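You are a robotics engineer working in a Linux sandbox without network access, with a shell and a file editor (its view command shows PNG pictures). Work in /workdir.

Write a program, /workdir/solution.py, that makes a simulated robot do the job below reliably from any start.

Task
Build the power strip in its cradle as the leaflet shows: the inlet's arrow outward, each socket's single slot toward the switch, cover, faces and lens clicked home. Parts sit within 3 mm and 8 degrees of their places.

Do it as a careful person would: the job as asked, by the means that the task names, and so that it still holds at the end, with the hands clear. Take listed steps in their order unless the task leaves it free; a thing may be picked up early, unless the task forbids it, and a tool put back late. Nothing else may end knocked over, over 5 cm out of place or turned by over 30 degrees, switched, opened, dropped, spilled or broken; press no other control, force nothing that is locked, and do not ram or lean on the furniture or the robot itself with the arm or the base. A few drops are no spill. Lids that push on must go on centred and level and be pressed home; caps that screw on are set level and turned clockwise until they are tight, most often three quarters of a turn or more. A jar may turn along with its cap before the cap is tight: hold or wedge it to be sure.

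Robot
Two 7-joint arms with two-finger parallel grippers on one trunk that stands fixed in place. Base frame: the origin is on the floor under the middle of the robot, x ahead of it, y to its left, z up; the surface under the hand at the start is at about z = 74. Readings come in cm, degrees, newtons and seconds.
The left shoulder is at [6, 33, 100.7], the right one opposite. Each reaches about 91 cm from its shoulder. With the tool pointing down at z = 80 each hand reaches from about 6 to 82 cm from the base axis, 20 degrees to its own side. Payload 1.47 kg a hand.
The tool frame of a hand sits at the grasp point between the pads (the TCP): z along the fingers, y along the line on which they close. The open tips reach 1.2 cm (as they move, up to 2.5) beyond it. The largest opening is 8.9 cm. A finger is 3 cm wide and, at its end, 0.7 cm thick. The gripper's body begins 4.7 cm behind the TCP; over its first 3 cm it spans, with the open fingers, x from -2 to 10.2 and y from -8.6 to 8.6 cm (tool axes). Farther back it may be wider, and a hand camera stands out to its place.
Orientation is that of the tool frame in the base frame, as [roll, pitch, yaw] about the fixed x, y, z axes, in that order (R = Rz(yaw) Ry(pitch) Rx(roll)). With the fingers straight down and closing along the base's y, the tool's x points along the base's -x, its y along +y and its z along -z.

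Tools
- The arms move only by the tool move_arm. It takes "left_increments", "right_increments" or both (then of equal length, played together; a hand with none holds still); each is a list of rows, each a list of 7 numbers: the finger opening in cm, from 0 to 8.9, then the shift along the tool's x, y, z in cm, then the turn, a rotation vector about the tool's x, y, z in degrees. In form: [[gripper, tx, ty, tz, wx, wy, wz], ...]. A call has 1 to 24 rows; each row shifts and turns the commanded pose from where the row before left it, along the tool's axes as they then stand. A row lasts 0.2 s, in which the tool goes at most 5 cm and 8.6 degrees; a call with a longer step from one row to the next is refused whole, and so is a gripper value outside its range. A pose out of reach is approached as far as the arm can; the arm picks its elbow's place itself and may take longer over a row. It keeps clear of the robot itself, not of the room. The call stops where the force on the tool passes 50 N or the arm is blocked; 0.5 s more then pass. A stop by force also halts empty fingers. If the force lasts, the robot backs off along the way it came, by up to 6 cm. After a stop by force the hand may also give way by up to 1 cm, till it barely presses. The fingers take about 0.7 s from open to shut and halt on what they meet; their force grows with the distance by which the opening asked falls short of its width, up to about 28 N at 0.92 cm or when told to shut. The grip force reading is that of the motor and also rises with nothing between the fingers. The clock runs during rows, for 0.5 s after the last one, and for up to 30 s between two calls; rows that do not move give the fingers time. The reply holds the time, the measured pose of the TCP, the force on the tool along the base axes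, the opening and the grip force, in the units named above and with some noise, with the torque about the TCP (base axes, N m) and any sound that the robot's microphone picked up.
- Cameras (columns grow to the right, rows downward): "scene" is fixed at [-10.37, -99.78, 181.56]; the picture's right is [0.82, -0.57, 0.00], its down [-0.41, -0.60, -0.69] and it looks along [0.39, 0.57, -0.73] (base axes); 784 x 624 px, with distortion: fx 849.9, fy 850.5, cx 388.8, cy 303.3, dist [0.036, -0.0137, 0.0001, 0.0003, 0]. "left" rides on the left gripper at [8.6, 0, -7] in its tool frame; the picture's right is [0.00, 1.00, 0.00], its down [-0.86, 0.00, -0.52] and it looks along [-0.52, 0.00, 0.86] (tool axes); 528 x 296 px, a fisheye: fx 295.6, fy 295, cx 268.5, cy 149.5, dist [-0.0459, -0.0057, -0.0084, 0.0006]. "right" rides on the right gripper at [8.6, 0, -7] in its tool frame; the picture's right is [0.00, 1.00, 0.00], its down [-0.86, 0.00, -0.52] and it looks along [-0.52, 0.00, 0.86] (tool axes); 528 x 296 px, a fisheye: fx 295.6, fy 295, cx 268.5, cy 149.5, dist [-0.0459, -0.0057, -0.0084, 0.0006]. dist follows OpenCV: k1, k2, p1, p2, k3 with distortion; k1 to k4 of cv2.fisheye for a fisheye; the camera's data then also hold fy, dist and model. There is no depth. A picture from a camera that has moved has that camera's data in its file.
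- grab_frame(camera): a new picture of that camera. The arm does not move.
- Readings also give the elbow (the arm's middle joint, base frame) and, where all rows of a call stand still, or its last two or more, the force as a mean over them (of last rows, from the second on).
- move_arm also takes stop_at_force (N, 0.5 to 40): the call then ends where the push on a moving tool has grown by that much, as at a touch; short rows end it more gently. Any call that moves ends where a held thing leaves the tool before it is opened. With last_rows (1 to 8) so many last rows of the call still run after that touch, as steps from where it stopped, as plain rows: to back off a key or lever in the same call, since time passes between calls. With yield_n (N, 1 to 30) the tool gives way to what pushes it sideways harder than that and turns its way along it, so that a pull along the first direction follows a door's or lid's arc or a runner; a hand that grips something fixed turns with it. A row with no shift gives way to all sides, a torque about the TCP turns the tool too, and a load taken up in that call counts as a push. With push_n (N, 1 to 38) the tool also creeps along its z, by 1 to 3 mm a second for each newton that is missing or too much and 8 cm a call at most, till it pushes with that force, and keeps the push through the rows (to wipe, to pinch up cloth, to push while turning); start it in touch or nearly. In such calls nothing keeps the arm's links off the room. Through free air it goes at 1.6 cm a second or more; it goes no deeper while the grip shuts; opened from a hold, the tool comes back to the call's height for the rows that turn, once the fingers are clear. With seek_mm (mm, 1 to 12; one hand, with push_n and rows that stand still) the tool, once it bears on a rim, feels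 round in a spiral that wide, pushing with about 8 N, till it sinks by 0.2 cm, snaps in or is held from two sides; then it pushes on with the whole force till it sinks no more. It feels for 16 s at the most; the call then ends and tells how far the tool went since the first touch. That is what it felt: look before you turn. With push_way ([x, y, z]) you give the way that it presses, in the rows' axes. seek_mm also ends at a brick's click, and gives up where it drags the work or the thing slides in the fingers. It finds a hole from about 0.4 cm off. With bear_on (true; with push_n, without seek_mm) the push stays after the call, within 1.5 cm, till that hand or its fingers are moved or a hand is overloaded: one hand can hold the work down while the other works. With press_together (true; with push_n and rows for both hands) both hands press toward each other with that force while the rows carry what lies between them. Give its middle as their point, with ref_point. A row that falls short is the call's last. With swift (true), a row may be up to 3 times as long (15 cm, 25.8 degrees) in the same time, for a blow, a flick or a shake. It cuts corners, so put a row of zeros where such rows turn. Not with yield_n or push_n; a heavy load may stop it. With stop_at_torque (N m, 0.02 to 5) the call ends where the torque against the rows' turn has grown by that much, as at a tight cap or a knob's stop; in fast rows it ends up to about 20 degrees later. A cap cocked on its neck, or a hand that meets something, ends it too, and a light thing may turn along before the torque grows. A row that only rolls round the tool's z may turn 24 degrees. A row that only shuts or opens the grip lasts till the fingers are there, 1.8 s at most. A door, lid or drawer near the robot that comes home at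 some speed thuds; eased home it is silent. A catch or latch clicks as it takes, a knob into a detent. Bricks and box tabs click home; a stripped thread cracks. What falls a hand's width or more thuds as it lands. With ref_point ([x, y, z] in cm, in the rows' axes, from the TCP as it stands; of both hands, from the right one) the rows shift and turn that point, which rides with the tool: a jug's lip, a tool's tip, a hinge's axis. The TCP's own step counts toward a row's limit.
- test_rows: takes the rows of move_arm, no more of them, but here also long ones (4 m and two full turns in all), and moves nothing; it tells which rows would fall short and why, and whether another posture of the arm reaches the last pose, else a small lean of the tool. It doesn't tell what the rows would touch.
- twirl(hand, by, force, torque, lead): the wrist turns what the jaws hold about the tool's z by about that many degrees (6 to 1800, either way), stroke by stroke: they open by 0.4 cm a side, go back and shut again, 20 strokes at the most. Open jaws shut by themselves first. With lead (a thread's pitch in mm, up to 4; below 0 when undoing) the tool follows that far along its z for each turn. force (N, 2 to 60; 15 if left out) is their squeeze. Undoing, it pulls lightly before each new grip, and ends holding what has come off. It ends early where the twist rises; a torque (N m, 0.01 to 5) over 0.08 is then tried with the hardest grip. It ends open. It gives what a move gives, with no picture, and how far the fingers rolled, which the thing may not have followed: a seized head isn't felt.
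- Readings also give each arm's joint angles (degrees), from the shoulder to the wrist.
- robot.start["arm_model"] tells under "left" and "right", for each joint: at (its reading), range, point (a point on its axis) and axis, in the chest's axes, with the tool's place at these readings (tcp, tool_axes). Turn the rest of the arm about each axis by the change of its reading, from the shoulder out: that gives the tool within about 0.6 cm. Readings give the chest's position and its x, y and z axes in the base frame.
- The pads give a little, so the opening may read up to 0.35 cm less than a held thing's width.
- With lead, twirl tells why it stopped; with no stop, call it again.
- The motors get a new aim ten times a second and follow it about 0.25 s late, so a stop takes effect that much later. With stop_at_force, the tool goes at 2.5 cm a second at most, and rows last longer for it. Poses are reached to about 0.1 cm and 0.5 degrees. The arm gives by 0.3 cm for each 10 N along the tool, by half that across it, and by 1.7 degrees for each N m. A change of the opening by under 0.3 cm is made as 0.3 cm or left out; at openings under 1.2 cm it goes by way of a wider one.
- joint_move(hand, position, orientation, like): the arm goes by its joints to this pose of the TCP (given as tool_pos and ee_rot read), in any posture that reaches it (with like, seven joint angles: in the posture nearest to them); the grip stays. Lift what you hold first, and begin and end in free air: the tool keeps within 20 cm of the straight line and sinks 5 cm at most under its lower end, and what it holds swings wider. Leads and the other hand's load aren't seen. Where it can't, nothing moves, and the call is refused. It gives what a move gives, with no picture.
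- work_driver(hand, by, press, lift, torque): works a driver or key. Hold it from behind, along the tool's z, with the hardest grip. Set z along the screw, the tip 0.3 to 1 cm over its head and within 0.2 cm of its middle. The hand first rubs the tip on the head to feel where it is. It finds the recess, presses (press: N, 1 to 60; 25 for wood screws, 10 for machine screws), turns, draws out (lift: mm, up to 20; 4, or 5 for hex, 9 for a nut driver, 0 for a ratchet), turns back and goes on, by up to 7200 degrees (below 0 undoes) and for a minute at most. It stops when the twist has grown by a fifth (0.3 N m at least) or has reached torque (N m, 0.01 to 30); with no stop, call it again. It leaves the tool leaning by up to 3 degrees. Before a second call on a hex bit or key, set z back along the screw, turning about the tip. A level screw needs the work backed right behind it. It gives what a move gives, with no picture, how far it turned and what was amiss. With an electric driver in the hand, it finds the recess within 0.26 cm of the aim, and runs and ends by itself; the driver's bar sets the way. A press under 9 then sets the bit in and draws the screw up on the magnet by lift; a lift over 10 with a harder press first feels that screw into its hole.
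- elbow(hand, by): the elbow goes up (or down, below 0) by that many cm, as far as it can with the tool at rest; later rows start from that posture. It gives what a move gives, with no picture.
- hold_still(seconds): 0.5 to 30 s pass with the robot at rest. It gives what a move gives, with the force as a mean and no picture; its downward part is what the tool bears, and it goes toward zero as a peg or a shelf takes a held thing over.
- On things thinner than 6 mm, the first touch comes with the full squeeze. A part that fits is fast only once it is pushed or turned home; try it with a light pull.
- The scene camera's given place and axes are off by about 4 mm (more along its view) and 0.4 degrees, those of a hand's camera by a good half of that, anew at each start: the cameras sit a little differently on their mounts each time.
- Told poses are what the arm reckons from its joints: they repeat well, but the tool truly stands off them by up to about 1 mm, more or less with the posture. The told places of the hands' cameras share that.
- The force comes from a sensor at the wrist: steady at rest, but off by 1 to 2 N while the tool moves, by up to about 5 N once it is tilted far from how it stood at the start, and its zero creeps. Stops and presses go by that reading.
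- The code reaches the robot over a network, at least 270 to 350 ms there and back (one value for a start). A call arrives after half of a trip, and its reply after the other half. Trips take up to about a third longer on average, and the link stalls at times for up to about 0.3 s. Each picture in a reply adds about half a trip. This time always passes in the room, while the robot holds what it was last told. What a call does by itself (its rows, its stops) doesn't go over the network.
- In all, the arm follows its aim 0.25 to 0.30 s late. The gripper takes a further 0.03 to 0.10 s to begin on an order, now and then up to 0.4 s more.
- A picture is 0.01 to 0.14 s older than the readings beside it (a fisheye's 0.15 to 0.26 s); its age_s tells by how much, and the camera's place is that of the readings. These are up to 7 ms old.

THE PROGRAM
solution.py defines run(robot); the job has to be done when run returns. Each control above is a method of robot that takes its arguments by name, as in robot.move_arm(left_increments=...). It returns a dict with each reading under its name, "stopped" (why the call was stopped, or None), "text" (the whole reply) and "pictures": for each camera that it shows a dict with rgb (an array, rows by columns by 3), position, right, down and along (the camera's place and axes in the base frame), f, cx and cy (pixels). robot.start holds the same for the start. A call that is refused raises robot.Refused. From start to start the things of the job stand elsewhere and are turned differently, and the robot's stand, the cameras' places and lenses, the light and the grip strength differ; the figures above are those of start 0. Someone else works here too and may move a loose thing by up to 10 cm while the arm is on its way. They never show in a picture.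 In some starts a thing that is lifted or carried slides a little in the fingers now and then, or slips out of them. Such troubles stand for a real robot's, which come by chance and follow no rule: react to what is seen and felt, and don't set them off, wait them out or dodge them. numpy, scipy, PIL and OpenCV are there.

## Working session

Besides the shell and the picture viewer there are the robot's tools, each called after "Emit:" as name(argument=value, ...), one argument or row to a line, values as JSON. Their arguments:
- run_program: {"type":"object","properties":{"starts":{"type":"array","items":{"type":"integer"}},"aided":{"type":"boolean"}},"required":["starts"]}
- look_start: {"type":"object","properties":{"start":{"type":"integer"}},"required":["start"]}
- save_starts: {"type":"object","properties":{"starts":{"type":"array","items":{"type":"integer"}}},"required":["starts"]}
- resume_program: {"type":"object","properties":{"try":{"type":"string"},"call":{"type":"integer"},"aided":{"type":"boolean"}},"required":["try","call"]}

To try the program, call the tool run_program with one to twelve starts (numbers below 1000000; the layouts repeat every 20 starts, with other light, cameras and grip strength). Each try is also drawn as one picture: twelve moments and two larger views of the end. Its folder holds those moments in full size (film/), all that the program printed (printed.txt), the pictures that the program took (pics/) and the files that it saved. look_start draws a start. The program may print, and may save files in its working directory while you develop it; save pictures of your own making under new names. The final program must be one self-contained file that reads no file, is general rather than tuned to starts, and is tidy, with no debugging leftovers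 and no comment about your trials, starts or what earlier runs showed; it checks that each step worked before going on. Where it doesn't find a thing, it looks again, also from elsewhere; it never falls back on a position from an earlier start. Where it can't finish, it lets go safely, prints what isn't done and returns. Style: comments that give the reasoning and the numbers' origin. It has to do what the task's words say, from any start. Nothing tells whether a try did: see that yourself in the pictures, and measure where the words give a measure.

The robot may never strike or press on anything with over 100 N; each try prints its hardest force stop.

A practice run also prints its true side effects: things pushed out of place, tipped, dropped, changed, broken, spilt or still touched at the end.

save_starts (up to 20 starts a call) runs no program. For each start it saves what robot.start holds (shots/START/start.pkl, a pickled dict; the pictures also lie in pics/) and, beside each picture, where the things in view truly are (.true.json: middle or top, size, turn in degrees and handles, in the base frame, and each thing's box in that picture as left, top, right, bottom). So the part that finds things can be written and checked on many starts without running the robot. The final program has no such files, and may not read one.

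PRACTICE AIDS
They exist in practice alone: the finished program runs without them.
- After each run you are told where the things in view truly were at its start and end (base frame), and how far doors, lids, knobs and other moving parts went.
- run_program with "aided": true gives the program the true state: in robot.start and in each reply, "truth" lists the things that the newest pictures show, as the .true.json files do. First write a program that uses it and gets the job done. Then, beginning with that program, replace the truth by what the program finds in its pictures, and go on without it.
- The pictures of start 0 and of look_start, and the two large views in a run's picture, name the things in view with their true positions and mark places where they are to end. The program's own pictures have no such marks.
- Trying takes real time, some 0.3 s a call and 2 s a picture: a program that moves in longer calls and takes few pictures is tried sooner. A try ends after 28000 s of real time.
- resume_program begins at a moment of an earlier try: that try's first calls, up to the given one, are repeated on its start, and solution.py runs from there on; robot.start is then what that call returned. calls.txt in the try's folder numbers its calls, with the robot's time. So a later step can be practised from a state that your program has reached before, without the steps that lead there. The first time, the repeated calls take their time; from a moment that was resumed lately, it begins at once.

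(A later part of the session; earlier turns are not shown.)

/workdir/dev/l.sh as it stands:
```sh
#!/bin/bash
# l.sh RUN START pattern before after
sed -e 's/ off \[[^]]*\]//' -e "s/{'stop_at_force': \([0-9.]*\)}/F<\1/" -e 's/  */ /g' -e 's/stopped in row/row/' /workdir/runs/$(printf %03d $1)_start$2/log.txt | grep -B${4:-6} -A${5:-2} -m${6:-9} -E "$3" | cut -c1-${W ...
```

Emit:
run_program(
  starts=[7,8,9,10,11,12,13,14,15,16],
)

```text
start 7: the program ran to its end; ended at 808 s after 410 calls; force stops 0; side effects: none; picture: runs/019_start7/film.png
truly, at the start (base frame, cm): lower shell middle [30.6, -9.9, 74.9], turned -89.0 degrees; contact rail middle [44.2, -43.2, 75.2], turned 1.0 degrees; contact rail middle [44.3, -47.0, 75.2], turned 1.0 degrees; mains inlet middle [28.9, 9.8, 75.5], turned 64.0 degrees; rocker switch middle [26.4, 39.5, 76.2], turned -175.0 degrees; sleeved resistor middle [55.9, 25.4, 74.5], turned 159.0 degrees; contact block middle [40.3, 43.0, 75.0], turned 160.0 degrees; safety shutter middle [38.7, 35.9, 74.6], turned -118.0 degrees; contact block middle [56.1, 38.7, 75.0], turned -140.0 degrees; safety shutter middle [69.9, 24.2, 74.6], turned -28.0 degrees; contact block middle [50.1, 22.5, 75.0], turned -78.0 degrees; safety shutter middle [52.9, 10.5, 74.6], turned 163.0 degrees; contact block middle [62.3, 13.5, 75.0], turned -169.0 degrees; safety shutter middle [53.3, 17.6, 74.6], turned 125.0 degrees; strip cover middle [50.8, -11.0, 75.5], turned 94.0 degrees; socket face middle [35.4, -55.2, 74.7], turned -8.0 degrees
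truly, at the end (base frame, cm): lower shell middle [41.8, -3.4, 75.7], turned -90.0 degrees; contact rail middle [43.8, -8.3, 75.9], turned -90.0 degrees; contact rail middle [39.9, -8.3, 75.9], turned -90.0 degrees; rocker switch middle [41.9, 6.8, 77.3], turned 90.0 degrees; sleeved resistor middle [41.8, 3.4, 76.4], turned 90.0 degrees; contact block middle [41.9, -16.4, 76.1], turned 90.0 degrees; safety shutter middle [41.9, -16.4, 77.5], turned -90.0 degrees; safety shutter middle [41.9, -11.2, 77.5], turned -90.0 degrees; contact block middle [41.9, -11.2, 76.1], turned -90.0 degrees; strip cover middle [41.8, -3.4, 77.5], turned -90.0 degrees; socket face middle [41.8, -16.4, 79.1], turned -90.0 degrees; socket face middle [41.9, -0.8, 79.1], turned -90.0 degrees; socket face middle [41.8, -6.0, 79.1], turned -90.0 degrees; socket face middle [41.8, -11.2, 79.1], turned -90.0 degrees; lamp lens middle [41.9, 3.4, 79.2], turned 111.0 degrees; rail stand middle [44.3, -45.1, 74.5], turned -89.0 degrees
real 900 cpu 39 steps 20 []

start 8: the program ran to its end; ended at 1162 s after 545 calls; force stops 0; side effects: none; picture: runs/019_start8/film.png
truly, at the start (base frame, cm): lower shell middle [29.0, -9.6, 74.9], turned -92.0 degrees; contact rail middle [35.2, -46.6, 75.2], turned -1.0 degrees; contact rail middle [35.2, -50.4, 75.2], turned -1.0 degrees; mains inlet middle [65.5, 9.1, 75.5], turned -160.0 degrees; rocker switch middle [35.3, -10.3, 76.2], turned 77.0 degrees; sleeved resistor middle [25.3, 9.4, 74.5], turned -120.0 degrees; contact block middle [53.4, 41.6, 75.0], turned -7.0 degrees; safety shutter middle [50.6, 16.9, 74.6], turned -174.0 degrees; contact block middle [65.6, 26.3, 75.0], turned 0.0 degrees; safety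 shutter middle [57.7, 17.1, 74.6], turned 96.0 degrees; contact block middle [56.6, 29.7, 75.0], turned -125.0 degrees; safety shutter middle [36.0, 27.9, 74.6], turned 31.0 degrees; contact block middle [71.1, 15.1, 75.0], turned -38.0 degrees; safety shutter middle [52.3, 7.7, 74.6], turned 39.0 degrees; strip cover middle [54.0, -11.9, 75.5], turned -93.0 degrees; socket face middle [33.4, -34.2, 74.7], turned -133.0 degrees
truly, at the end (base frame, cm): lower shell middle [41.8, -8.4, 75.7], turned -90.0 degrees; contact rail middle [43.8, -11.9, 76.4], turned -90.0 degrees; contact rail middle [40.0, -13.4, 75.9], turned -90.0 degrees; mains inlet middle [41.9, 5.8, 76.6], turned -90.0 degrees; rocker switch middle [41.9, 1.7, 77.3], turned 90.0 degrees; sleeved resistor middle [41.8, -1.7, 76.4], turned -90.0 degrees; contact block middle [41.9, -21.5, 76.1], turned -90.0 degrees; safety shutter middle [41.9, -16.3, 77.5], turned -90.0 degrees; contact block middle [41.9, -16.3, 76.1], turned 90.0 degrees; safety shutter middle [41.9, -11.1, 77.5], turned 90.0 degrees; contact block middle [41.9, -11.1, 76.1], turned -90.0 degrees; safety shutter middle [41.9, -21.5, 77.5], turned 90.0 degrees; contact block middle [41.9, -5.9, 76.1], turned -90.0 degrees; safety shutter middle [41.9, -5.9, 77.5], turned 90.0 degrees; strip cover middle [41.8, -8.4, 77.5], turned -90.0 degrees; socket face middle [41.8, -11.0, 79.1], turned -90.0 degrees
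real 1222 cpu 78 steps 20 ['[115] TROUBLE the rail slipped out of the fingers', '[122] TROUBLE there is no free way for the right hand', '[136] TROUBLE there is no free way for the right hand', '[196] TROUBLE there is no free way for the right hand']

start 9: the program ran to its end; ended at 822 s after 395 calls; force stops 0; side effects: none; picture: runs/019_start9/film.png
truly, at the start (base frame, cm): lower shell middle [36.5, -21.0, 74.9], turned -92.0 degrees; contact rail middle [48.8, -55.6, 75.2], turned -7.0 degrees; contact rail middle [48.3, -59.3, 75.2], turned -7.0 degrees; mains inlet middle [34.7, 21.7, 75.5], turned 15.0 degrees; rocker switch middle [43.5, 15.8, 76.2], turned -90.0 degrees; sleeved resistor middle [44.3, 8.4, 74.5], turned 101.0 degrees; contact block middle [30.3, 5.0, 75.0], turned 26.0 degrees; safety shutter middle [59.7, 21.4, 74.6], turned 47.0 degrees; contact block middle [52.7, 4.0, 75.0], turned -169.0 degrees; safety shutter middle [57.9, 5.4, 74.6], turned -60.0 degrees; contact block middle [33.9, 0.0, 75.0], turned 14.0 degrees; safety shutter middle [53.3, 9.5, 74.6], turned 8.0 degrees; contact block middle [34.1, 14.8, 75.0], turned -154.0 degrees; safety shutter middle [66.5, 27.4, 74.6], turned -79.0 degrees; strip cover middle [59.8, -15.9, 75.5], turned -92.0 degrees; socket face middle [62.2, -39.7, 74.7], turned 13.0 degrees
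truly, at the end (base frame, cm): lower shell middle [46.8, -18.5, 75.7], turned -90.0 degrees; contact rail middle [44.9, -23.5, 75.9], turned 90.0 degrees; contact rail middle [48.7, -23.4, 75.9], turned 90.0 degrees; mains inlet middle [46.9, -4.2, 76.6], turned -90.0 degrees; rocker switch middle [46.9, -8.2, 77.3], turned 90.0 degrees; sleeved resistor middle [46.8, -11.6, 76.4], turned 90.0 degrees; contact block middle [46.9, -26.3, 76.1], turned 90.0 degrees; safety shutter middle [46.8, -15.8, 77.5], turned 90.0 degrees; contact block middle [46.8, -15.9, 76.1], turned 90.0 degrees; safety shutter middle [46.9, -26.3, 77.5], turned 90.0 degrees; contact block middle [46.8, -31.5, 76.1], turned 90.0 degrees; safety shutter middle [46.8, -31.5, 77.5], turned -90.0 degrees; contact block middle [46.8, -21.0, 76.1], turned -90.0 degrees; safety shutter middle [46.8, -21.0, 77.5], turned -91.0 degrees; strip cover middle [46.8, -18.5, 77.5], turned -90.0 degrees; socket face middle [46.8, -26.3, 79.1], turned -90.0 degrees
real 904 cpu 48 steps 18 ['[382] TROUBLE there is no free way for the right hand', '[388] TROUBLE no hand can get at the socket face', '[389] TROUBLE no hand can get at the socket face', '[390] TROUBLE no hand can get at the socket face', '[391] TROUBLE no hand can get at the socket face', '[392] TROUBLE no hand can get at the socket face', 'Not done: socket face (1), lens (1)']

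start 10: the program ran to its end; ended at 856 s after 428 calls; force stops 0; side effects: none; picture: runs/019_start10/film.png
truly, at the start (base frame, cm): lower shell middle [41.6, -4.6, 74.9], turned 95.0 degrees; contact rail middle [47.9, -43.4, 75.2], turned -28.0 degrees; contact rail middle [46.1, -46.8, 75.2], turned -28.0 degrees; mains inlet middle [41.6, 18.9, 75.5], turned 32.0 degrees; rocker switch middle [74.2, 28.8, 76.2], turned -110.0 degrees; sleeved resistor middle [77.4, 19.7, 74.5], turned -66.0 degrees; contact block middle [52.9, 42.0, 75.0], turned 92.0 degrees; safety shutter middle [61.9, 29.3, 74.6], turned 20.0 degrees; contact block middle [67.3, 41.6, 75.0], turned 150.0 degrees; safety shutter middle [68.8, 20.1, 74.6], turned -79.0 degrees; contact block middle [45.5, 26.9, 75.0], turned 174.0 degrees; safety shutter middle [56.6, 27.5, 74.6], turned 148.0 degrees; contact block middle [52.3, 21.2, 75.0], turned -45.0 degrees; safety shutter middle [70.1, 6.0, 74.6], turned -166.0 degrees; strip cover middle [62.4, 2.0, 75.5], turned -93.0 degrees; socket face middle [33.0, -13.9, 74.7], turned -109.0 degrees
truly, at the end (base frame, cm): lower shell middle [51.8, -3.4, 75.7], turned -90.0 degrees; contact rail middle [49.9, -8.4, 75.9], turned -90.0 degrees; contact rail middle [53.7, -8.4, 75.9], turned -90.0 degrees; rocker switch middle [51.9, 6.8, 77.3], turned -90.0 degrees; sleeved resistor middle [51.9, 3.4, 76.4], turned -90.0 degrees; contact block middle [51.8, -6.0, 76.1], turned 90.0 degrees; safety shutter middle [51.9, -11.2, 77.5], turned 90.0 degrees; contact block middle [51.8, -11.2, 76.1], turned 90.0 degrees; safety shutter middle [51.9, -6.0, 77.5], turned -90.0 degrees; contact block middle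 [51.8, -16.4, 76.1], turned -90.0 degrees; safety shutter middle [51.9, -16.4, 77.5], turned 90.0 degrees; strip cover middle [51.8, -3.4, 77.5], turned -90.0 degrees; socket face middle [51.8, -0.8, 79.1], turned -90.0 degrees; socket face middle [51.8, -16.4, 79.1], turned -90.0 degrees; socket face middle [51.8, -6.0, 79.1], turned -90.0 degrees; socket face middle [51.8, -11.2, 79.1], turned -90.0 degrees
real 992 cpu 51 steps 20 []

start 11: the program ran to its end; ended at 633 s after 322 calls; force stops 0; side effects: none; picture: runs/019_start11/film.png
truly, at the start (base frame, cm): lower shell middle [37.0, -0.3, 74.9], turned 84.0 degrees; contact rail middle [56.2, -41.0, 75.2], turned 2.0 degrees; contact rail middle [56.3, -44.8, 75.2], turned 2.0 degrees; mains inlet middle [47.6, 40.0, 75.5], turned 18.0 degrees; rocker switch middle [42.6, 44.8, 76.2], turned 55.0 degrees; sleeved resistor middle [70.9, 7.9, 74.5], turned -65.0 degrees; contact block middle [38.5, 35.6, 75.0], turned 54.0 degrees; safety shutter middle [45.5, 28.7, 74.6], turned -173.0 degrees; contact block middle [62.9, 27.8, 75.0], turned 31.0 degrees; safety shutter middle [81.1, 20.5, 74.6], turned 90.0 degrees; contact block middle [53.8, 33.7, 75.0], turned 92.0 degrees; safety shutter middle [59.1, 36.4, 74.6], turned -30.0 degrees; contact block middle [47.0, 18.5, 75.0], turned 67.0 degrees; safety shutter middle [54.8, 23.6, 74.6], turned 92.0 degrees; strip cover middle [63.5, -4.5, 75.5], turned -91.0 degrees; socket face middle [54.3, -31.0, 74.7], turned 3.0 degrees
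truly, at the end (base frame, cm): lower shell middle [51.8, -3.5, 75.7], turned -90.0 degrees; contact rail middle [53.8, -8.5, 75.9], turned -90.0 degrees; contact rail middle [50.0, -8.5, 75.9], turned -90.0 degrees; mains inlet middle [51.9, 10.7, 76.6], turned -90.0 degrees; rocker switch middle [51.9, 6.7, 77.3], turned 90.0 degrees; sleeved resistor middle [51.9, 3.3, 76.4], turned 90.0 degrees; contact block middle [51.9, -11.3, 76.1], turned 90.0 degrees; safety shutter middle [51.9, -16.5, 77.5], turned 90.0 degrees; contact block middle [51.9, -16.5, 76.1], turned 90.0 degrees; safety shutter middle [81.1, 20.5, 74.6], turned 90.0 degrees; contact block middle [51.9, -6.0, 76.1], turned 90.0 degrees; safety shutter middle [51.9, -11.3, 77.5], turned -90.0 degrees; contact block middle [51.9, -0.9, 76.1], turned 90.0 degrees; safety shutter middle [51.9, -6.1, 77.5], turned 90.0 degrees; strip cover middle [63.5, -4.5, 75.5], turned -91.0 degrees; socket face middle [54.3, -31.0, 74.7], turned 3.0 degrees
real 741 cpu 47 steps 13 ['[315] TROUBLE no hand can get at the shutter', '[316] TROUBLE no hand can get at the shutter', '[317] TROUBLE no hand can get at the shutter', '[318] TROUBLE no hand can get at the shutter', '[319] TROUBLE no hand can get at the shutter', '[320] TROUBLE no hand can get at the shutter', 'Not done: shutter (1), cover (1), socket face (4), lens (1)']

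start 12: the program ran to its end; ended at 810 s after 397 calls; force stops 0; side effects: none; picture: runs/019_start12/film.png
truly, at the start (base frame, cm): lower shell middle [38.0, -1.9, 74.9], turned -99.0 degrees; contact rail middle [62.5, -41.3, 75.2], turned -23.0 degrees; contact rail middle [61.1, -44.8, 75.2], turned -23.0 degrees; mains inlet middle [66.8, 15.6, 75.5], turned 26.0 degrees; rocker switch middle [57.2, 22.5, 76.2], turned -131.0 degrees; sleeved resistor middle [36.9, 24.0, 74.5], turned -23.0 degrees; contact block middle [69.3, 28.4, 75.0], turned -179.0 degrees; safety shutter middle [41.2, 17.7, 74.6], turned -149.0 degrees; contact block middle [45.0, 23.5, 75.0], turned 117.0 degrees; safety shutter middle [59.5, 28.2, 74.6], turned 149.0 degrees; contact block middle [52.5, 50.8, 75.0], turned 85.0 degrees; safety shutter middle [39.0, 32.7, 74.6], turned 115.0 degrees; contact block middle [56.5, 36.8, 75.0], turned -50.0 degrees; safety shutter middle [56.6, 44.1, 74.6], turned 38.0 degrees; strip cover middle [66.1, -7.3, 75.5], turned -74.0 degrees; socket face middle [34.4, -23.1, 74.7], turned -9.0 degrees
truly, at the end (base frame, cm): lower shell middle [51.8, -3.4, 75.7], turned -90.0 degrees; contact rail middle [49.9, -8.4, 75.9], turned 90.0 degrees; contact rail middle [53.7, -8.4, 75.9], turned 90.0 degrees; rocker switch middle [51.8, 6.7, 77.3], turned -90.0 degrees; sleeved resistor middle [51.8, 3.3, 76.4], turned -90.0 degrees; contact block middle [51.8, -11.2, 76.1], turned -90.0 degrees; safety shutter middle [51.8, -16.5, 77.5], turned -90.0 degrees; contact block middle [51.8, -16.4, 76.1], turned 90.0 degrees; safety shutter middle [51.8, -11.3, 77.5], turned 90.0 degrees; strip cover middle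 [51.8, -3.4, 77.5], turned -90.0 degrees; socket face middle [51.8, -6.0, 79.1], turned -90.0 degrees; socket face middle [51.8, -0.8, 79.1], turned -90.0 degrees; socket face middle [51.8, -16.4, 79.1], turned -90.0 degrees; socket face middle [51.8, -11.2, 79.1], turned -90.0 degrees; lamp lens middle [51.8, 3.4, 79.2], turned -47.0 degrees; rail stand middle [61.8, -43.0, 74.5], turned -113.0 degrees
real 885 cpu 43 steps 20 []

start 13: the program ran to its end; ended at 919 s after 438 calls; force stops 0; side effects: none; picture: runs/019_start13/film.png
truly, at the start (base frame, cm): lower shell middle [31.7, -17.5, 74.9], turned -91.0 degrees; contact rail middle [49.6, -52.9, 75.2], turned -8.0 degrees; contact rail middle [49.1, -56.7, 75.2], turned -8.0 degrees; mains inlet middle [42.9, 19.3, 75.5], turned 166.0 degrees; rocker switch middle [50.3, 23.9, 76.2], turned -39.0 degrees; sleeved resistor middle [64.1, 19.6, 74.5], turned 121.0 degrees; contact block middle [32.0, 13.7, 75.0], turned 159.0 degrees; safety shutter middle [28.5, 7.5, 74.6], turned -56.0 degrees; contact block middle [39.4, 12.4, 75.0], turned -9.0 degrees; safety shutter middle [45.1, 35.2, 74.6], turned 173.0 degrees; contact block middle [30.5, 32.4, 75.0], turned 59.0 degrees; safety shutter middle [61.7, 29.6, 74.6], turned 36.0 degrees; contact block middle [34.3, 23.6, 75.0], turned -97.0 degrees; safety shutter middle [35.2, 5.3, 74.6], turned 86.0 degrees; strip cover middle [61.2, -21.0, 75.5], turned 75.0 degrees; socket face middle [34.9, -39.6, 74.7], turned -76.0 degrees
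truly, at the end (base frame, cm): lower shell middle [46.8, -13.4, 75.7], turned -90.0 degrees; contact rail middle [45.0, -18.4, 75.9], turned 90.0 degrees; contact rail middle [48.7, -18.3, 75.9], turned 90.0 degrees; mains inlet middle [46.9, 0.9, 76.6], turned -90.0 degrees; rocker switch middle [46.9, -3.2, 77.3], turned -90.0 degrees; sleeved resistor middle [46.9, -6.5, 76.4], turned 91.0 degrees; contact block middle [46.9, -26.3, 76.1], turned 90.0 degrees; safety shutter middle [46.9, -26.3, 77.5], turned 90.0 degrees; contact block middle [46.9, -16.0, 76.1], turned 90.0 degrees; safety shutter middle [46.9, -10.8, 77.5], turned 90.0 degrees; contact block middle [46.9, -21.2, 76.1], turned 90.0 degrees; safety shutter middle [46.9, -16.0, 77.5], turned 90.0 degrees; contact block middle [46.9, -10.8, 76.1], turned -90.0 degrees; safety shutter middle [46.9, -21.2, 77.5], turned -90.0 degrees; strip cover middle [46.8, -13.4, 77.5], turned -90.0 degrees; socket face middle [46.8, -10.8, 79.1], turned -90.0 degrees
real 1031 cpu 59 steps 20 ['[207] TROUBLE the contact block is not between the fingers']

start 14: the program ran to its end; ended at 845 s after 413 calls; force stops 0; side effects: none; picture: runs/019_start14/film.png
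truly, at the start (base frame, cm): lower shell middle [32.2, -6.2, 74.9], turned -80.0 degrees; contact rail middle [56.3, -51.0, 75.2], turned 11.0 degrees; contact rail middle [57.0, -54.7, 75.2], turned 11.0 degrees; mains inlet middle [36.7, 14.7, 75.5], turned -169.0 degrees; rocker switch middle [29.8, 13.9, 76.2], turned 85.0 degrees; sleeved resistor middle [40.6, 27.6, 74.5], turned -19.0 degrees; contact block middle [63.1, 11.3, 75.0], turned -18.0 degrees; safety shutter middle [36.7, 21.4, 74.6], turned 16.0 degrees; contact block middle [57.7, 11.8, 75.0], turned 89.0 degrees; safety shutter middle [48.7, 41.0, 74.6], turned -125.0 degrees; contact block middle [39.7, 35.6, 75.0], turned -27.0 degrees; safety shutter middle [48.2, 18.4, 74.6], turned 86.0 degrees; contact block middle [52.6, 15.7, 75.0], turned -93.0 degrees; safety shutter middle [68.4, 24.1, 74.6], turned -91.0 degrees; strip cover middle [58.5, -17.0, 75.5], turned 89.0 degrees; socket face middle [33.6, -33.5, 74.7], turned 123.0 degrees
truly, at the end (base frame, cm): lower shell middle [46.8, -8.4, 75.7], turned -90.0 degrees; contact rail middle [48.7, -13.4, 75.9], turned -90.0 degrees; contact rail middle [44.9, -13.5, 75.9], turned -90.0 degrees; mains inlet middle [46.8, 5.7, 76.6], turned -90.0 degrees; rocker switch middle [46.8, 1.8, 77.3], turned 90.0 degrees; sleeved resistor middle [46.8, -1.7, 76.4], turned -90.0 degrees; contact block middle [46.8, -5.8, 76.1], turned -90.0 degrees; safety shutter middle [46.8, -5.8, 77.5], turned 90.0 degrees; contact block middle [46.8, -16.2, 76.1], turned 90.0 degrees; safety shutter middle [46.8, -21.4, 77.5], turned -90.0 degrees; contact block middle [46.8, -11.0, 76.1], turned -90.0 degrees; safety shutter middle [46.8, -11.0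, 77.5], turned 90.0 degrees; contact block middle [46.8, -21.5, 76.1], turned -90.0 degrees; safety shutter middle [46.8, -16.3, 77.5], turned -89.0 degrees; strip cover middle [46.8, -8.4, 77.5], turned -90.0 degrees; socket face middle [46.8, -5.8, 79.1], turned -90.0 degrees
real 914 cpu 45 steps 20 ['[164] TROUBLE the resistor slipped out of the fingers', '[316] TROUBLE the cover slipped out of the fingers']

start 15: the program ran to its end; ended at 1006 s after 489 calls; force stops 0; side effects: none; picture: runs/019_start15/film.png
truly, at the start (base frame, cm): lower shell middle [27.8, -3.8, 74.9], turned 70.0 degrees; contact rail middle [40.2, -41.8, 75.2], turned 1.0 degrees; contact rail middle [40.3, -45.6, 75.2], turned 1.0 degrees; mains inlet middle [31.6, 19.6, 75.5], turned 53.0 degrees; rocker switch middle [42.4, 35.2, 76.2], turned -101.0 degrees; sleeved resistor middle [50.6, 20.4, 74.5], turned -154.0 degrees; contact block middle [26.5, 36.4, 75.0], turned -72.0 degrees; safety shutter middle [48.1, 7.6, 74.6], turned 15.0 degrees; contact block middle [54.9, 34.3, 75.0], turned -148.0 degrees; safety shutter middle [55.6, 22.9, 74.6], turned 155.0 degrees; contact block middle [34.8, 33.1, 75.0], turned 166.0 degrees; safety shutter middle [67.5, 25.6, 74.6], turned -153.0 degrees; contact block middle [42.9, 23.8, 75.0], turned -146.0 degrees; safety shutter middle [32.9, 37.1, 74.6], turned 84.0 degrees; strip cover middle [57.6, -1.6, 75.5], turned -105.0 degrees; socket face middle [41.4, -52.5, 74.7], turned -96.0 degrees
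truly, at the end (base frame, cm): lower shell middle [41.8, -3.4, 75.7], turned -90.0 degrees; contact rail middle [43.8, -8.4, 75.9], turned -90.0 degrees; contact rail middle [39.9, -8.4, 75.9], turned -90.0 degrees; rocker switch middle [41.9, 6.8, 77.3], turned -90.0 degrees; sleeved resistor middle [41.8, 3.3, 76.4], turned -90.0 degrees; contact block middle [41.8, -11.2, 76.1], turned -90.0 degrees; safety shutter middle [41.9, -16.5, 77.5], turned 90.0 degrees; contact block middle [41.9, -6.0, 76.1], turned 90.0 degrees; safety shutter middle [41.9, -6.1, 77.5], turned -90.0 degrees; contact block middle [41.9, -16.4, 76.1], turned -90.0 degrees; safety shutter middle [41.8, -11.2, 77.5], turned 90.0 degrees; strip cover middle [41.8, -3.4, 77.5], turned -90.0 degrees; socket face middle [41.8, -11.2, 79.1], turned -90.0 degrees; socket face middle [41.8, -16.4, 79.1], turned -90.0 degrees; socket face middle [41.8, -6.0, 79.2], turned -90.0 degrees; socket face middle [41.8, -0.8, 79.1], turned -90.0 degrees
real 1120 cpu 54 steps 20 ['[416] TROUBLE the socket face slipped out of the fingers']

start 16: the program ran to its end; ended at 171 s after 71 calls; force stops 0; side effects: none; picture: runs/019_start16/film.png
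truly, at the start (base frame, cm): lower shell middle [40.7, -20.8, 74.9], turned -87.0 degrees; contact rail middle [52.9, -46.0, 75.2], turned -4.0 degrees; contact rail middle [52.6, -49.8, 75.2], turned -4.0 degrees; mains inlet middle [33.7, -26.9, 75.5], turned -147.0 degrees; rocker switch middle [60.7, 4.2, 76.2], turned -108.0 degrees; sleeved resistor middle [82.5, 12.5, 74.5], turned 65.0 degrees; contact block middle [70.4, 3.0, 75.0], turned 163.0 degrees; safety shutter middle [34.3, -3.8, 74.6], turned -98.0 degrees; contact block middle [46.8, 13.4, 75.0], turned -144.0 degrees; safety shutter middle [75.5, 13.0, 74.6], turned 160.0 degrees; contact block middle [47.1, 19.7, 75.0], turned -113.0 degrees; safety shutter middle [61.6, 19.9, 74.6], turned 33.0 degrees; contact block middle [48.9, 32.2, 75.0], turned 133.0 degrees; safety shutter middle [54.7, 25.7, 74.6], turned -86.0 degrees; strip cover middle [61.0, -19.8, 75.5], turned -93.0 degrees; socket face middle [59.9, -58.8, 74.7], turned 130.0 degrees
truly, at the end (base frame, cm): lower shell middle [40.7, -20.8, 74.9], turned -87.0 degrees; contact rail middle [52.9, -46.0, 75.2], turned -4.0 degrees; contact rail middle [52.6, -49.8, 75.2], turned -4.0 degrees; mains inlet middle [33.7, -26.9, 75.5], turned -147.0 degrees; rocker switch middle [60.7, 4.2, 76.2], turned -108.0 degrees; sleeved resistor middle [82.5, 12.5, 74.5], turned 65.0 degrees; contact block middle [70.4, 3.0, 75.0], turned 163.0 degrees; safety shutter middle [34.3, -3.8, 74.6], turned -98.0 degrees; contact block middle [46.8, 13.4, 75.0], turned -144.0 degrees; safety shutter middle [75.5, 13.0, 74.6], turned 160.0 degrees; contact block middle [47.1, 19.7, 75.0], turned -113.0 degrees; safety shutter middle [61.6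, 19.9, 74.6], turned 33.0 degrees; contact block middle [48.9, 32.2, 75.0], turned 133.0 degrees; safety shutter middle [54.7, 25.7, 74.6], turned -86.0 degrees; strip cover middle [61.0, -19.8, 75.5], turned -93.0 degrees; socket face middle [59.9, -58.8, 74.7], turned 130.0 degrees
real 201 cpu 50 steps 0 ['[63] TROUBLE no hand can get at the shell', '[64] TROUBLE no hand can get at the shell', '[65] TROUBLE no hand can get at the shell', '[66] TROUBLE no hand can get at the shell', '[67] TROUBLE no hand can get at the shell', '[68] TROUBLE no hand can get at the shell', 'Not done: shell (1), rail (2), inlet (1), switch (1), resistor (1), co']
```

```bash
cd /workdir && W=190 dev/l.sh 019 8 'TROUBLE the rail slipped' 8 135 1 | grep -v '^    \.[0-9]* [rl] [0-9]*  \[' | cut -c1-200
```

```text
dev/l.sh: line 3: printf: 019: invalid octal number
sed: can't read /workdir/runs/001_start8/log.txt: No such file or directory
```

```bash
cd /workdir && W=190 dev/l.sh 19 8 'TROUBLE the rail slipped' 8 135 1 | grep -v '^    \.[0-9]* [rl] [0-9]*  \[' | cut -c1-200
```

```text
 .109 r 24 [ 35.78 -31.83 86.41] F [0. 0.2 0.2] w 2.21 J [ 2. 159. 65.] 
 .110 r 20 [ 32.94 -46.62 88.44] F [0.3 0.4 0. ] w 2.21 J [ 7. 157. 150.] 
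[111] close rail [ 35.22 -46.6 75.27] -0.69 0.81
 .112 r 22 F<6.0 [ 32.91 -46.58 77.72] F [0.4 0. 0.2] w 2.21 J [ 9. 163. 152.] 
[113] bottom [ 0.01 -0.01 0. ] -0.1 0.79
 .114 r 1 [ 32.93 -46.59 77.76] F [0.3 0.1 0.2] w 0.4 J [ 9. 163. 152.] 
[114] held 0.4 [-0.1 0.01 -0.1 0.1 0. -0.01]
 .115 r 3 [ 32.92 -46.57 84.42] F [ 0.4 -0.3 0. ] w 0.0 J [ 8. 160. 150.] row 3 (right hand): the held thing left the tool; the commanded pose is now the measured one 
[115] TROUBLE the rail slipped out of the fingers
Trying again: the rail slipped out of the fingers
 .117 r 24 [ 31.74 -48.44 95. ] F [0.2 0. 0.2] w 8.88 J [-20. 150. 13.] 
 .118 r 19 [ 31.18 -49.71 101.6 ] F [ 0.1 -0.2 0.3] w 8.88 J [-54. 138. -80.] 
[119] elbow [ -24.7 -30.8 -25.2 138.1 17.4 79.6 -110. ] [-0. 0.03 0.03] None
 .121 r 3 [ 23.09 -49.71 101.56] F [-0.3 0.1 0.2] w 8.83 J [ -29. 143. -114.] 
[122] TROUBLE there is no free way for the right hand
Trying again: there is no free way for the right hand
 .124 r 2 [ 21.4 -52.85 101.62] F [0. 0.1 0.4] w 8.88 J [ -34. 139. -118.] 
 .126 r 3 [ 13.17 -52.84 101.56] F [-0.3 0. 0.6] w 8.88 J [ -39. 139. -124.] 
[127] elbow [ -77.2 -32.4 -9.4 138.6 12.7 98.9 -144.9] [ 0.1 0. -0.02] None
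 .129 r 5 [ 29.41 -52.93 101.55] F [0. 0.1 0.3] w 8.88 J [ 5. 133. -128.] 
 .131 r 1 [ 30.19 -53.14 101.52] F [0.1 0.3 0.5] w 8.83 J [ 5. 133. -127.] 
 .133 r 24 [ 32.53 -34.14 101.58] F [ 0.1 -0.3 0. ] w 8.88 J [ 44. 146. 16.] 
 .134 r 8 [ 33.87 -26.87 101.69] F [ 0.5 0.1 -0.1] w 8.88 J [ 52. 121. 69.] 
[135] elbow [ -0.3 -18.7 23.7 126.7 -11.5 95. 142.3] [-0.02 -0.07 -0.09] None
[136] TROUBLE there is no free way for the right hand
Trying again: there is no free way for the right hand
 .138 r 9 [ 31.92 -23.83 101.49] F [0.2 0.1 0.4] w 8.88 J [ 20. 147. 98.] 
 .140 r 8 [ 27.6 -23.78 101.54] F [ 0.7 -0.1 0.1] w 8.88 J [ 29. 133. 145.] 
 .142 r 12 [ 38.77 -25.23 101.54] F [0.2 0. 0.4] w 8.88 J [ 5. 153. 68.] 
 .144 r 15 [ 33.8 -26.84 101.59] F [0.8 0.1 0.1] w 8.88 J [ 24. 127. 142.] 
 .146 r 16 [ 46.4 -30.03 101.52] F [ 0.3 -0.1 0.3] w 8.88 J [-20. 151. 26.] 
 .148 r 10 [ 30.18 -6.81 101.56] F [ 0.7 -0.2 0.3] w 8.83 J [ 42. 124. 121.] 
[149] elbow [ 57. -11.5 6.6 122.8 -24.1 87.1 128.7] [ 0.03 -0.01 0.05] None
 .151 r 24 [ 28.93 -51.03 101.51] F [0.8 0.3 0.2] w 8.88 J [-43. 134. -28.] 
 .152 r 5 [ 30.17 -53.21 101.59] F [0.1 0.3 0.3] w 8.88 J [-49. 128. -43.] 
[153] elbow [ -30.2 -24.8 -25.2 133.5 18.4 82.3 -116.8] [-0.03 0.07 -0.04] None
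 .155 r 15 [ 46.46 -9.97 101.52] F [ 0. -0.3 0.7] w 8.88 J [ 64. 136. 0.] 
[156] elbow [ 14.5 -20.2 19.2 138.5 -17.4 35.9 46.2] [ 0. -0.07 0.01] None
 .158 r 11 [ 46.33 -50.16 101.49] F [-0.2 0. 0.8] w 8.88 J [-38. 145. -17.] 
[159] elbow [ -7.8 -27.4 -18.4 145. 8.6 33.5 -32.2] [-0.04 0.1 0.01] None
 .161 r 7 [ 64.45 -30.01 101.56] F [ 0.4 -0.3 0.4] w 8.88 J [ 3. 120. 6.] 
 .163 r 17 [ 30.24 13.18 101.73] F [0.4 0. 0.4] w 8.88 J [ 40. 73. 143.] 
[164] elbow [ 51.6 29.4 31.1 73.8 -33.9 105. 140.7] [-0.02 0. -0.02] None
 .166 r 13 [ 64.23 -10.17 101.37] F [ 0.1 -0.3 0.2] w 8.83 J [ 18. 107. 42.] 
 .168 r 7 [ 46.49 10.04 101.67] F [0.5 0. 0.2] w 8.88 J [ 28. 105. 76.] 
 .170 r 16 [52.02 5.47 82.73] F [0.3 0.1 0.5] w 8.88 J [ 20. 103. 136.] 
 .172 r 12 [54.42 7.38 82.79] F [0.2 0. 0.3] w 8.88 J [34. 72. 54.] 
 .174 r 12 [52.53 9.76 82.78] F [0.4 0.1 0.2] w 8.88 J [ 42. 68. -22.] 
[175] elbow [ 38.3 47.4 10.1 70. -14.1 71.7 -33.4] [ 0. 0. -0.01] None
 .177 r 12 [50.15 7.89 82.72] F [0.3 0.2 0.5] w 8.88 J [ 24. 101. -111.] 
[178] IDENTIFY 4 ['shutter 40: 393', 'shutter 129: 162']
 .179 r 24 [ 54.85 -31.45 96.07] F [ 0.1 -0.1 0.7] w 8.88 J [ 6. 125. -69.] 
 .180 r 12 [ 64.57 -50.08 101.48] F [-0.1 0.1 0.4] w 8.88 J [ 1. 112. -30.] 
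 .182 r 11 [ 28.36 -70.03 101.65] F [ 0.2 -0.1 0.4] w 8.83 J [-28. 133. -82.] 
 .184 r 22 [ 30.66 -50.65 87.51] F [ 0.5 -0.1 0.3] w 8.88 J [ 25. 157. 72.] 
 .186 r 15 [ 39.36 -50.51 87.44] F [0.3 0.1 0.4] w 8.88 J [ 27. 135. 12.] 
 .188 r 15 [ 39.17 -41.88 87.6 ] F [ 0.6 -0.2 0.3] w 8.88 J [ 32. 146. -57.] 
 .190 r 12 [ 30.61 -41.99 87.43] F [ 0.3 -0.1 0.2] w 8.88 J [ 3. 172. -151.] 
[191] IDENTIFY 4 ['toppled rail 0 -179: 115', 'toppled rail 0 1: 103', 'rail -3: 61']
[191] PLAN toppled rail hand over right [ 36.09 -46.06 74.22] yaw -178.63 lean -0.0 1.7 3.5 [32. 2.64 90.02]
 .192 r 24 [ 43.62 -45.9 88.52] F [0.4 0.2 0.5] w 3.44 J [ 25. 139. -24.] 
[193] gone toppled rail [ 36.09 -46.06 74.22] (np.float64(-21.594381348484777), np.float64(-1.0336206896551725), np.float64(0.504), np.float64(1.0), np.float64(0.9163424124513618))
 .194 r 12 [ 34.27 -43. 101.53] F [ 0.4 -0.3 0. ] w 8.88 J [ 37. 159. 28.] 
[195] elbow [-13.3 -54.4 8.7 158.7 -20.5 58. 61.4] [-0.02 -0.02 -0.01] None
[196] TROUBLE there is no free way for the right hand
Trying again: there is no free way for the right hand
 .198 r 22 [ 32.48 -46.08 101.54] F [ 0.3 -0.1 0.5] w 8.88 J [-54. 142. -66.] 
[199] elbow [ -24.6 -34.3 -19.9 141.8 19.7 77.8 -106.1] [-0.04 0.08 0.04] None
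 .201 r 24 [ 29.16 -41.42 101.59] F [ 0.5 -0.1 0.4] w 8.88 J [ 27. 146. 29.] 
 .202 r 11 [ 27.99 -39.81 101.57] F [ 0.8 -0.3 0.1] w 8.88 J [ 51. 144. 75.] 
[203] elbow [-10.9 -39.1 15.2 143.8 -17.1 90.4 122.2] [-0.05 0.03 0.05] None
 .205 r 21 [ 38.66 -43.03 101.58] F [ 0. -0.1 0.5] w 8.88 J [-39. 157. 12.] 
[206] elbow [-14.9 -51. -6.9 160.1 7.1 41.9 -24.4] [-0.06 -0.01 -0.07] None
 .208 r 12 [ 30.13 -53.2 101.49] F [0.3 0. 0.6] w 8.88 J [-54. 134. -95.] 
[209] elbow [ -49.8 -22.6 -8.6 133.2 24.1 84.7 -122.9] [0.05 0.05 0.05] None
 .211 r 24 [ 32.5 -34.08 101.5 ] F [ 0.5 -0.2 0.2] w 8.88 J [ 45. 148. 24.] 
 .212 r 8 [ 33.87 -26.84 101.56] F [ 0.6 -0.3 -0.1] w 8.88 J [ 56. 123. 75.] 
[213] elbow [ 7.6 -17.6 17.1 126.5 -13.1 95.7 144.6] [-0.05 0.03 0.02] None
 .215 r 24 [ 46.33 -50. 101.46] F [-0.2 0.3 -0.2] w 8.88 J [-54. 143. 3.] 
[216] elbow [ -7.4 -27.6 -18.6 145.1 8.3 33.4 -31.9] [0. 0.05 0.05] None
 .218 r 6 [ 46.38 -29.99 101.59] F [ 0.5 -0.3 0.1] w 8.88 J [ 10. 152. 0.] 
 .220 r 12 [ 28.41 -70.04 101.62] F [ 0.6 -0.1 0.4] w 8.88 J [-56. 134. -63.] 
[221] elbow [-30.6 -21.6 -36.9 133.2 19.6 53.1 -77.5] [ 0.03 -0.03 -0.01] None
 .223 r 22 [ 30.68 -50.68 87.5 ] F [0. 0. 0.1] w 8.88 J [ 18. 157. 75.] 
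 .225 r 15 [ 39.41 -50.59 87.46] F [0. 0. 0.3] w 8.88 J [ 18. 134. 12.] 
 .227 r 15 [ 39.22 -41.89 87.51] F [ 0.3 0. -0.3] w 8.88 J [ 26. 146. -55.] 
 .229 r 12 [ 30.67 -42.04 87.51] F [ 0.6 -0.2 0.5] w 8.88 J [ -2. 172. -147.] 
[230] IDENTIFY 4 ['rail 1: 374', 'toppled rail 0 -179: 128', 'toppled rail 0 2: 99']
[230] PLAN rail insert right [ 36.85 -46.31 74.87] yaw 1.07 lean -0.0 0.4 2.2 [ 43.78 -13.36 75.07]
 .231 r 24 [ 32.65 -44.15 88.02] F [ 0.2 0.1 -0.2] w 2.21 J [ 28. 155. -13.] 
 .232 r 24 [ 34.7 -46.35 88.54] F [0.2 0. 0. ] w 2.21 J [ 56. 152. 123.] 
[233] elbow [-48.8 -25.9 24. 154. 13.1 50.8 143.5] [-0.06 -0.02 0.06] None
[234] close rail [ 36.7 -46.88 74.87] -1.62 0.71
 .235 r 23 F<6.0 [ 34.38 -46.73 77.44] F [0.4 0.2 0. ] w 2.21 J [ 29. 160. 152.] 
[236] bottom [-0.17 0.04 0. ] 0.17 0.53
 .237 r 1 [ 34.39 -46.74 77.45] F [ 0.3 -0.1 0.1] w 0.4 J [ 29. 160. 152.] 
[237] held 0.4 [ 0.06 -0.05 -0.01 -0.1 0. 0.05]
 .238 r 3 [ 34.4 -46.7 84.47] F [ 0.1 0.2 -0.8] w 0.4 J [ 26. 158. 146.] 
 .239 r 24 [ 39.15 -29.03 84.4 ] F [ 0.4 0.1 -0.5] w 0.4 J [ 20. 154. 42.] 
 .240 r 20 [ 43.84 -11.32 84.35] F [ 0.1 0.1 -0.6] w 0.4 J [ 24. 134. -58.] 
 .241 r 9 F<6.0 [ 43.72 -11.27 80.57] F [ 0.3 0. -0.2] w 0.4 J [ 24. 135. -55.] 
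[242] load [ 0.01 0.02 -0. 0. 0.02 0.04 -0. ] 0.77 [ 0.07 0.02 -0.08 0. 0.62 0.03 -0. ] 0.78 across -0.01
[242] strip [-0.05 -0.06 -0.18] 0.64
 .243 r 11 F<6.0 [ 43.77 -11.26 79.04] F [ 0. -0.3 -0.8] w 0.4 J [ 23. 136. -54.] row 9 (right hand): F 
[243] touch rail [0.06 0.04 0.54] [ 0.22 0.1 -0.03] [ 0. -0.3 -0.8]
 .244 r 10 F<16.0 [ 43.84 -11.17 78.51] F [-0.3 0.1 1.3] w 0.4 J [ 23. 136. -53.] row 8 (right hand): F 
[244] pressed rail [0.07 0.09 0.01] [ 0.52 -0.2 -0.03] [-0.3 0.1 1.3]
 .245 r 1 [ 43.77 -11.22 78.53] F [0.5 0. 0.1] w 1.09 J [ 22. 136. -53.] 
 .246 r 2 [ 43.77 -11.21 82.48] F [0.3 0.2 0. ] w 1.09 J [ 24. 135. -56.] 
 .247 r 1 [ 43.8 -11.21 82.47] F [0.1 0.3 0.1] w 8.83 J [ 24. 135. -56.] 
[248] strip [-0. -0.05 -0.06] 0.66
[248] after [ 0.01 -0.01 0.27 0.02 -0.34 0.13] 0.33 0.63
[248] STATE step 3 time 571.7
[248] PLAN inlet insert left [65.51 9.07 75.52] yaw -70.62 lean -8.0 2.2 4.0 [41.89 5.85 75.07]
 .249 r 24 [ 33.08 -50.02 106.16] F [0.3 0. 0. ] w 8.88 J [ 2. 130. -1.] 
 .250 l 17 [65.21 9.14 83.85] F [-0.7 0.2 0.2] w 4.03 J [ 15. 89. 131.] 
[251] close inlet [65.59 9.13 75.52] -159.8 0.7
 .252 l 12 F<6.0 [65.53 9.33 78.36] F [-0.4 -0.3 0.1] w 4.03 J [ 15. 90. 132.] 
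[253] bottom [-0.08 -0.02 -0. ] -0.06 0.69
 .254 l 1 [65.54 9.34 78.39] F [-0.4 -0.1 0. ] w 2.21 J [ 15. 90. 132.] 
[254] held 2.21 [ 0.08 -0.11 0.03 0.21 0.4 0.06]
 .255 l 3 [65.5 9.37 85.4 ] F [-0.2 -0.1 -0.1] w 2.21 J [ 15. 88. 132.] 
 .256 l 24 [50.39 10.05 85.33] F [-0.3 0.1 -0.2] w 2.21 J [ 45. 110. 9.] 
 .257 l 24 [35.3 10.74 85.32] F [-0.4 0.1 -0.2] w 2.21 J [ 48. 153. -151.] 
 .258 l 2 [41.6 5.93 85.37] F [-0.4 0.2 -0.2] w 2.21 J [ 57. 137. -131.] 
[259] elbow [ -18.1 3.1 56.9 137.4 -13.6 34.9 -130.8] [ 0. -0.01 0. ] None
 .260 l 9 F<6.0 [41.71 5.85 81.39] F [-0.4 0. 0. ] w 2.21 J [ 53. 138. -118.] 
[261] load [-0.04 0. -0. 0.03 0.04 -0.03 0.15] 0.85 [-0.16 0. 0.14 0.03 0.28 -0.03 0. ] 0.88 across -0.03
[261] strip [-0.03 -0.02 0.06] 0.63
 .262 l 10 F<6.0 [41.62 5.86 79.5 ] F [-0.4 0.1 0.2] w 2.21 J [ 49. 138. -114.] row 9 (left hand): F 
[262] touch inlet [0.02 0.03 0.07] [-0.23 -0.06 -0.13] [-0.4 0.1 0.2]
 .263 l 12 F<32.0 [41.68 5.78 79.47] F [-1.2 0.7 2.3] w 2.21 J [ 49. 137. -113.] row 7 (left hand): F 
[263] pressed inlet [ 0.06 -0.08 0.04] [ 0.07 -0.26 0.01] [-1.2 0.7 2.3]
 .264 l 1 [41.65 5.84 79.46] F [-0.4 0. 0.1] w 2.88 J [ 49. 137. -114.] 
 .265 l 2 [41.62 5.86 83.43] F [-0.3 0.1 0.1] w 2.88 J [ 57. 137. -124.] 
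 .266 l 1 [41.63 5.86 83.42] F [-0.2 0.2 0. ] w 8.83 J [ 57. 137. -124.] 
[267] strip [-0.03 -0.04 0. ] 0.66
[267] after [ 0.06 -0.07 0.02 -2.14 -1.22 -0.23] 0.13 0.77
[267] STATE step 4 time 618.0
[267] PLAN switch insert left [ 35.37 -10.29 76.22] yaw 167.26 lean -0.0 2.0 3.8 [41.89 1.85 75.07]
 .268 l 22 [ 35.33 -10.23 83.49] F [-0.1 0.2 0.1] w 3.84 J [ 29. 115. 53.] 
[269] close switch [ 35.36 -10.29 76.22] 76.31 0.85
 .270 l 10 F<6.0 [ 35.34 -10.36 79. ] F [-0.3 0.1 0.2] w 3.84 J [ 27. 116. 55.] 
[271] bottom [ 0.01 -0.01 -0. ] 0.27 0.81
```

```bash
cd /workdir && cat dev/sh.py | head -30; ls runs/019_start8/*.jpg | sed 's/.*\///' | awk -F_ '{print}' | sed -n '28,95p' | tr '\n' ' '; python3 dev/sh.py 19:8 3 v116 v120 v123 v234_close v236 v242_load v248_after v230_iden v191_iden
```

```text
import sys,glob,cv2,numpy as np
# sh.py RUN[:START] cols pattern...
r=sys.argv[1].split(':')
d=glob.glob('/workdir/runs/%03d_%s'%(int(r[0]),'start'+r[1] if r[1:] else '*'))[0]; cols=int(sys.argv[2])
fs=sum([sorted(glob.glob(f'{d}/v{p}*.jpg')) for p in sys.argv[3:]],[])
ims=[]
for f in fs:
    im=cv2.imread(f); cv2.putText(im,f.split('/')[-1][:-4],(5,20),0,.7,(0,255,255),2)
    w=min(1056,1700//cols); ims.append(cv2.resize(im,(w,w*592//1056),interpolation=cv2.INTER_AREA))
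ims+=[ims[0]*0]*(-len(ims)%cols)
cv2.imwrite('/tmp/a.png',np.vstack([np.hstack(ims[i:i+cols]) for i in range(0,len(ims),cols)]))
v111_note.jpg v113_bottom.jpg v116_trouble.jpg v120_note.jpg v122_note.jpg v123_trouble.jpg v125_note.jpg v128_note.jpg v130_note.jpg v132_note.jpg v136_note.jpg v137_trouble.jpg v139_note.jpg v141_note.jpg v143_note.jpg v145_note.jpg v147_note.jpg v150_note.jpg v154_note.jpg v157_note.jpg v160_note.jpg v162_note.jpg v165_note.jpg v167_note.jpg v169_note.jpg v178_identify.jpg v181_note.jpg v183_note.jpg v191_identify.jpg v193_note.jpg v196_note.jpg v197_trouble.jpg v200_note.jpg v204_note.jpg v207_note.jpg v210_note.jpg v214_note.jpg v217_note.jpg v219_note.jpg v222_note.jpg v230_identify.jpg v234_close.jpg v234_note.jpg v236_bottom.jpg v242_load.jpg v242_strip.jpg v248_after.jpg v248_strip.jpg v251_close.jpg v251_note.jpg v253_bottom.jpg v261_load.jpg v261_strip.jpg v267_after.jpg v267_strip.jpg v269_close.jpg v269_note.jpg v271_bottom.jpg v276_load.jpg v276_strip.jpg v282_after.jpg v282_strip.jpg v284_close.jpg v284_note.jpg v286_bottom.jpg v291_load.jpg v291_strip.jpg v296_after.jpg Traceback (most recent call last):
  File "/workdir/dev/sh.py", line 10, in <module>
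    ims+=[ims[0]*0]*(-len(ims)%cols)
          ~~~^^^
IndexError: list index out of range
```

View /tmp/a.png

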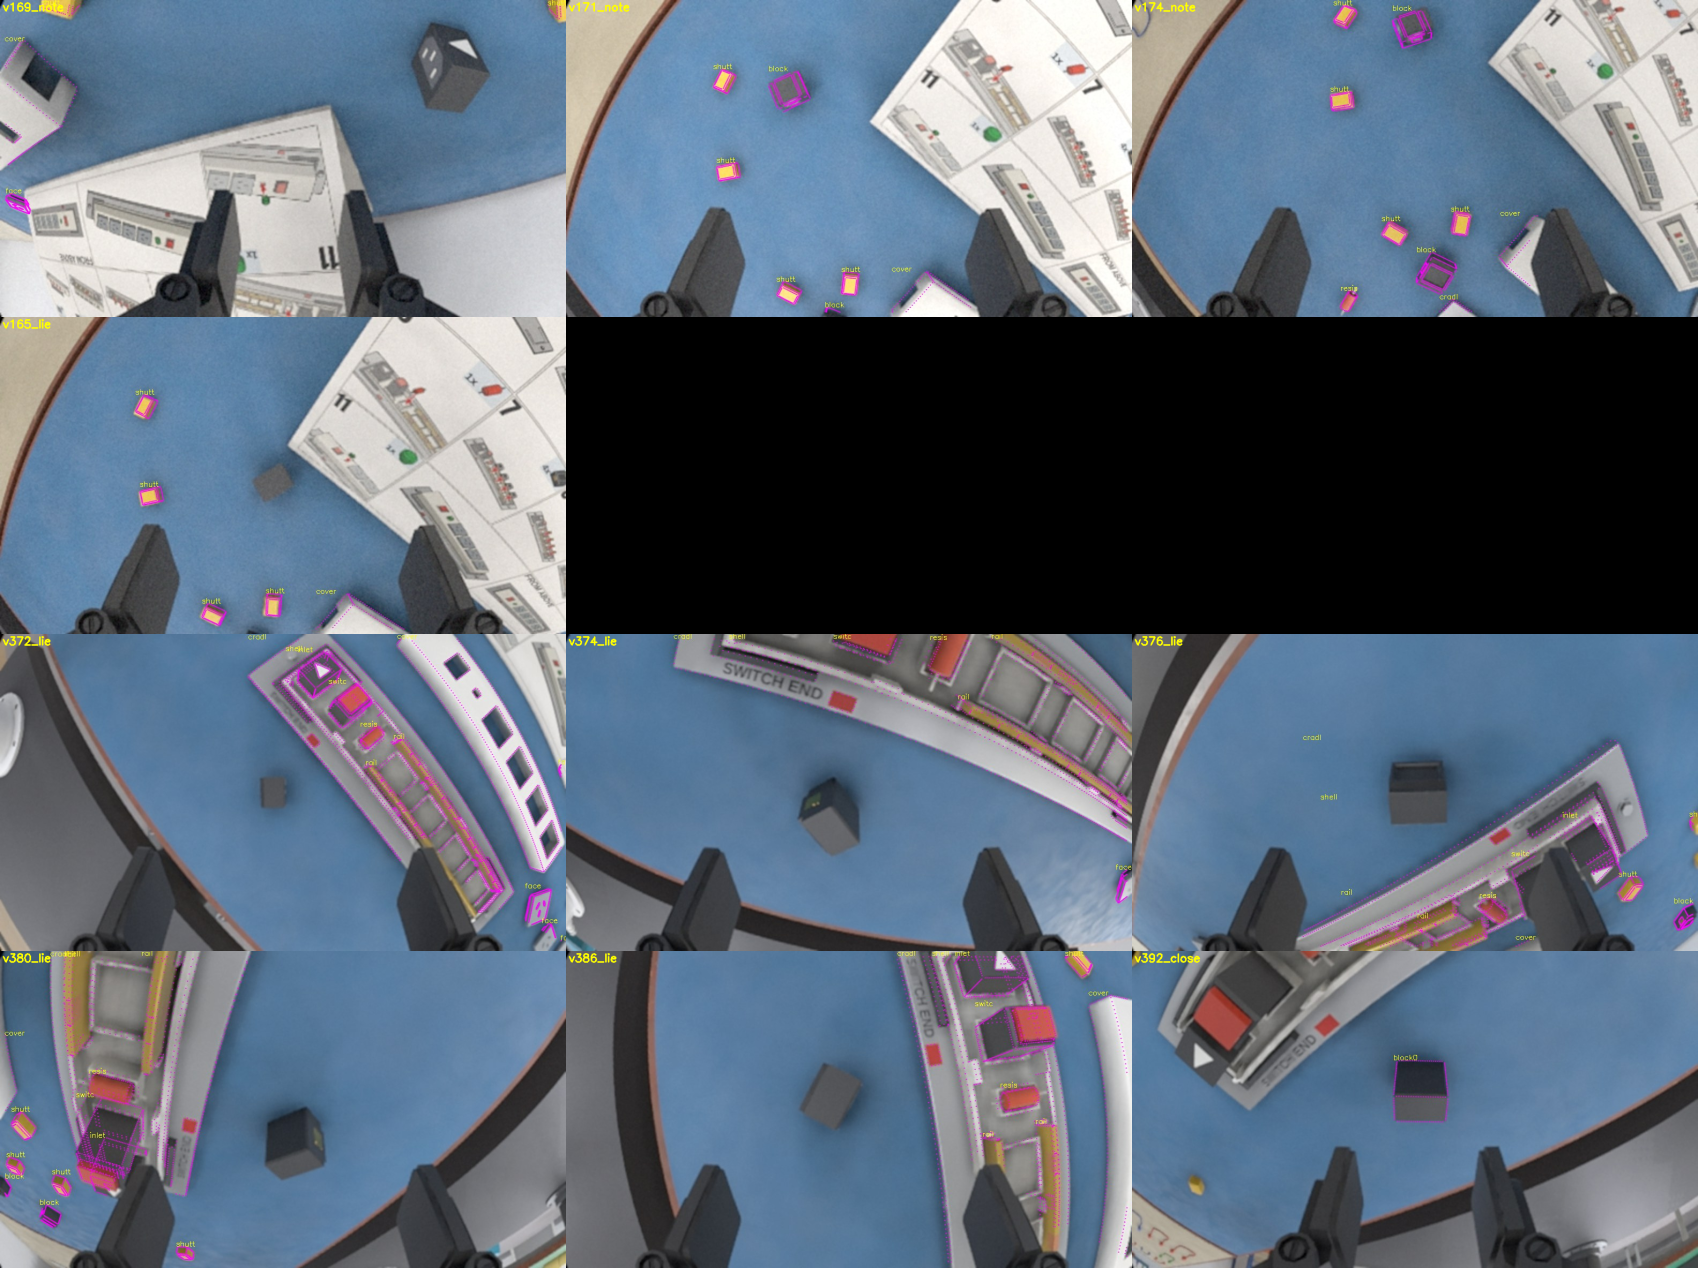

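```bash
cd /workdir && python3 dev/sh.py 19:8 3 116 120 122 183 234_close 236 242_load 248_after 193
```

```text
(no output)
```

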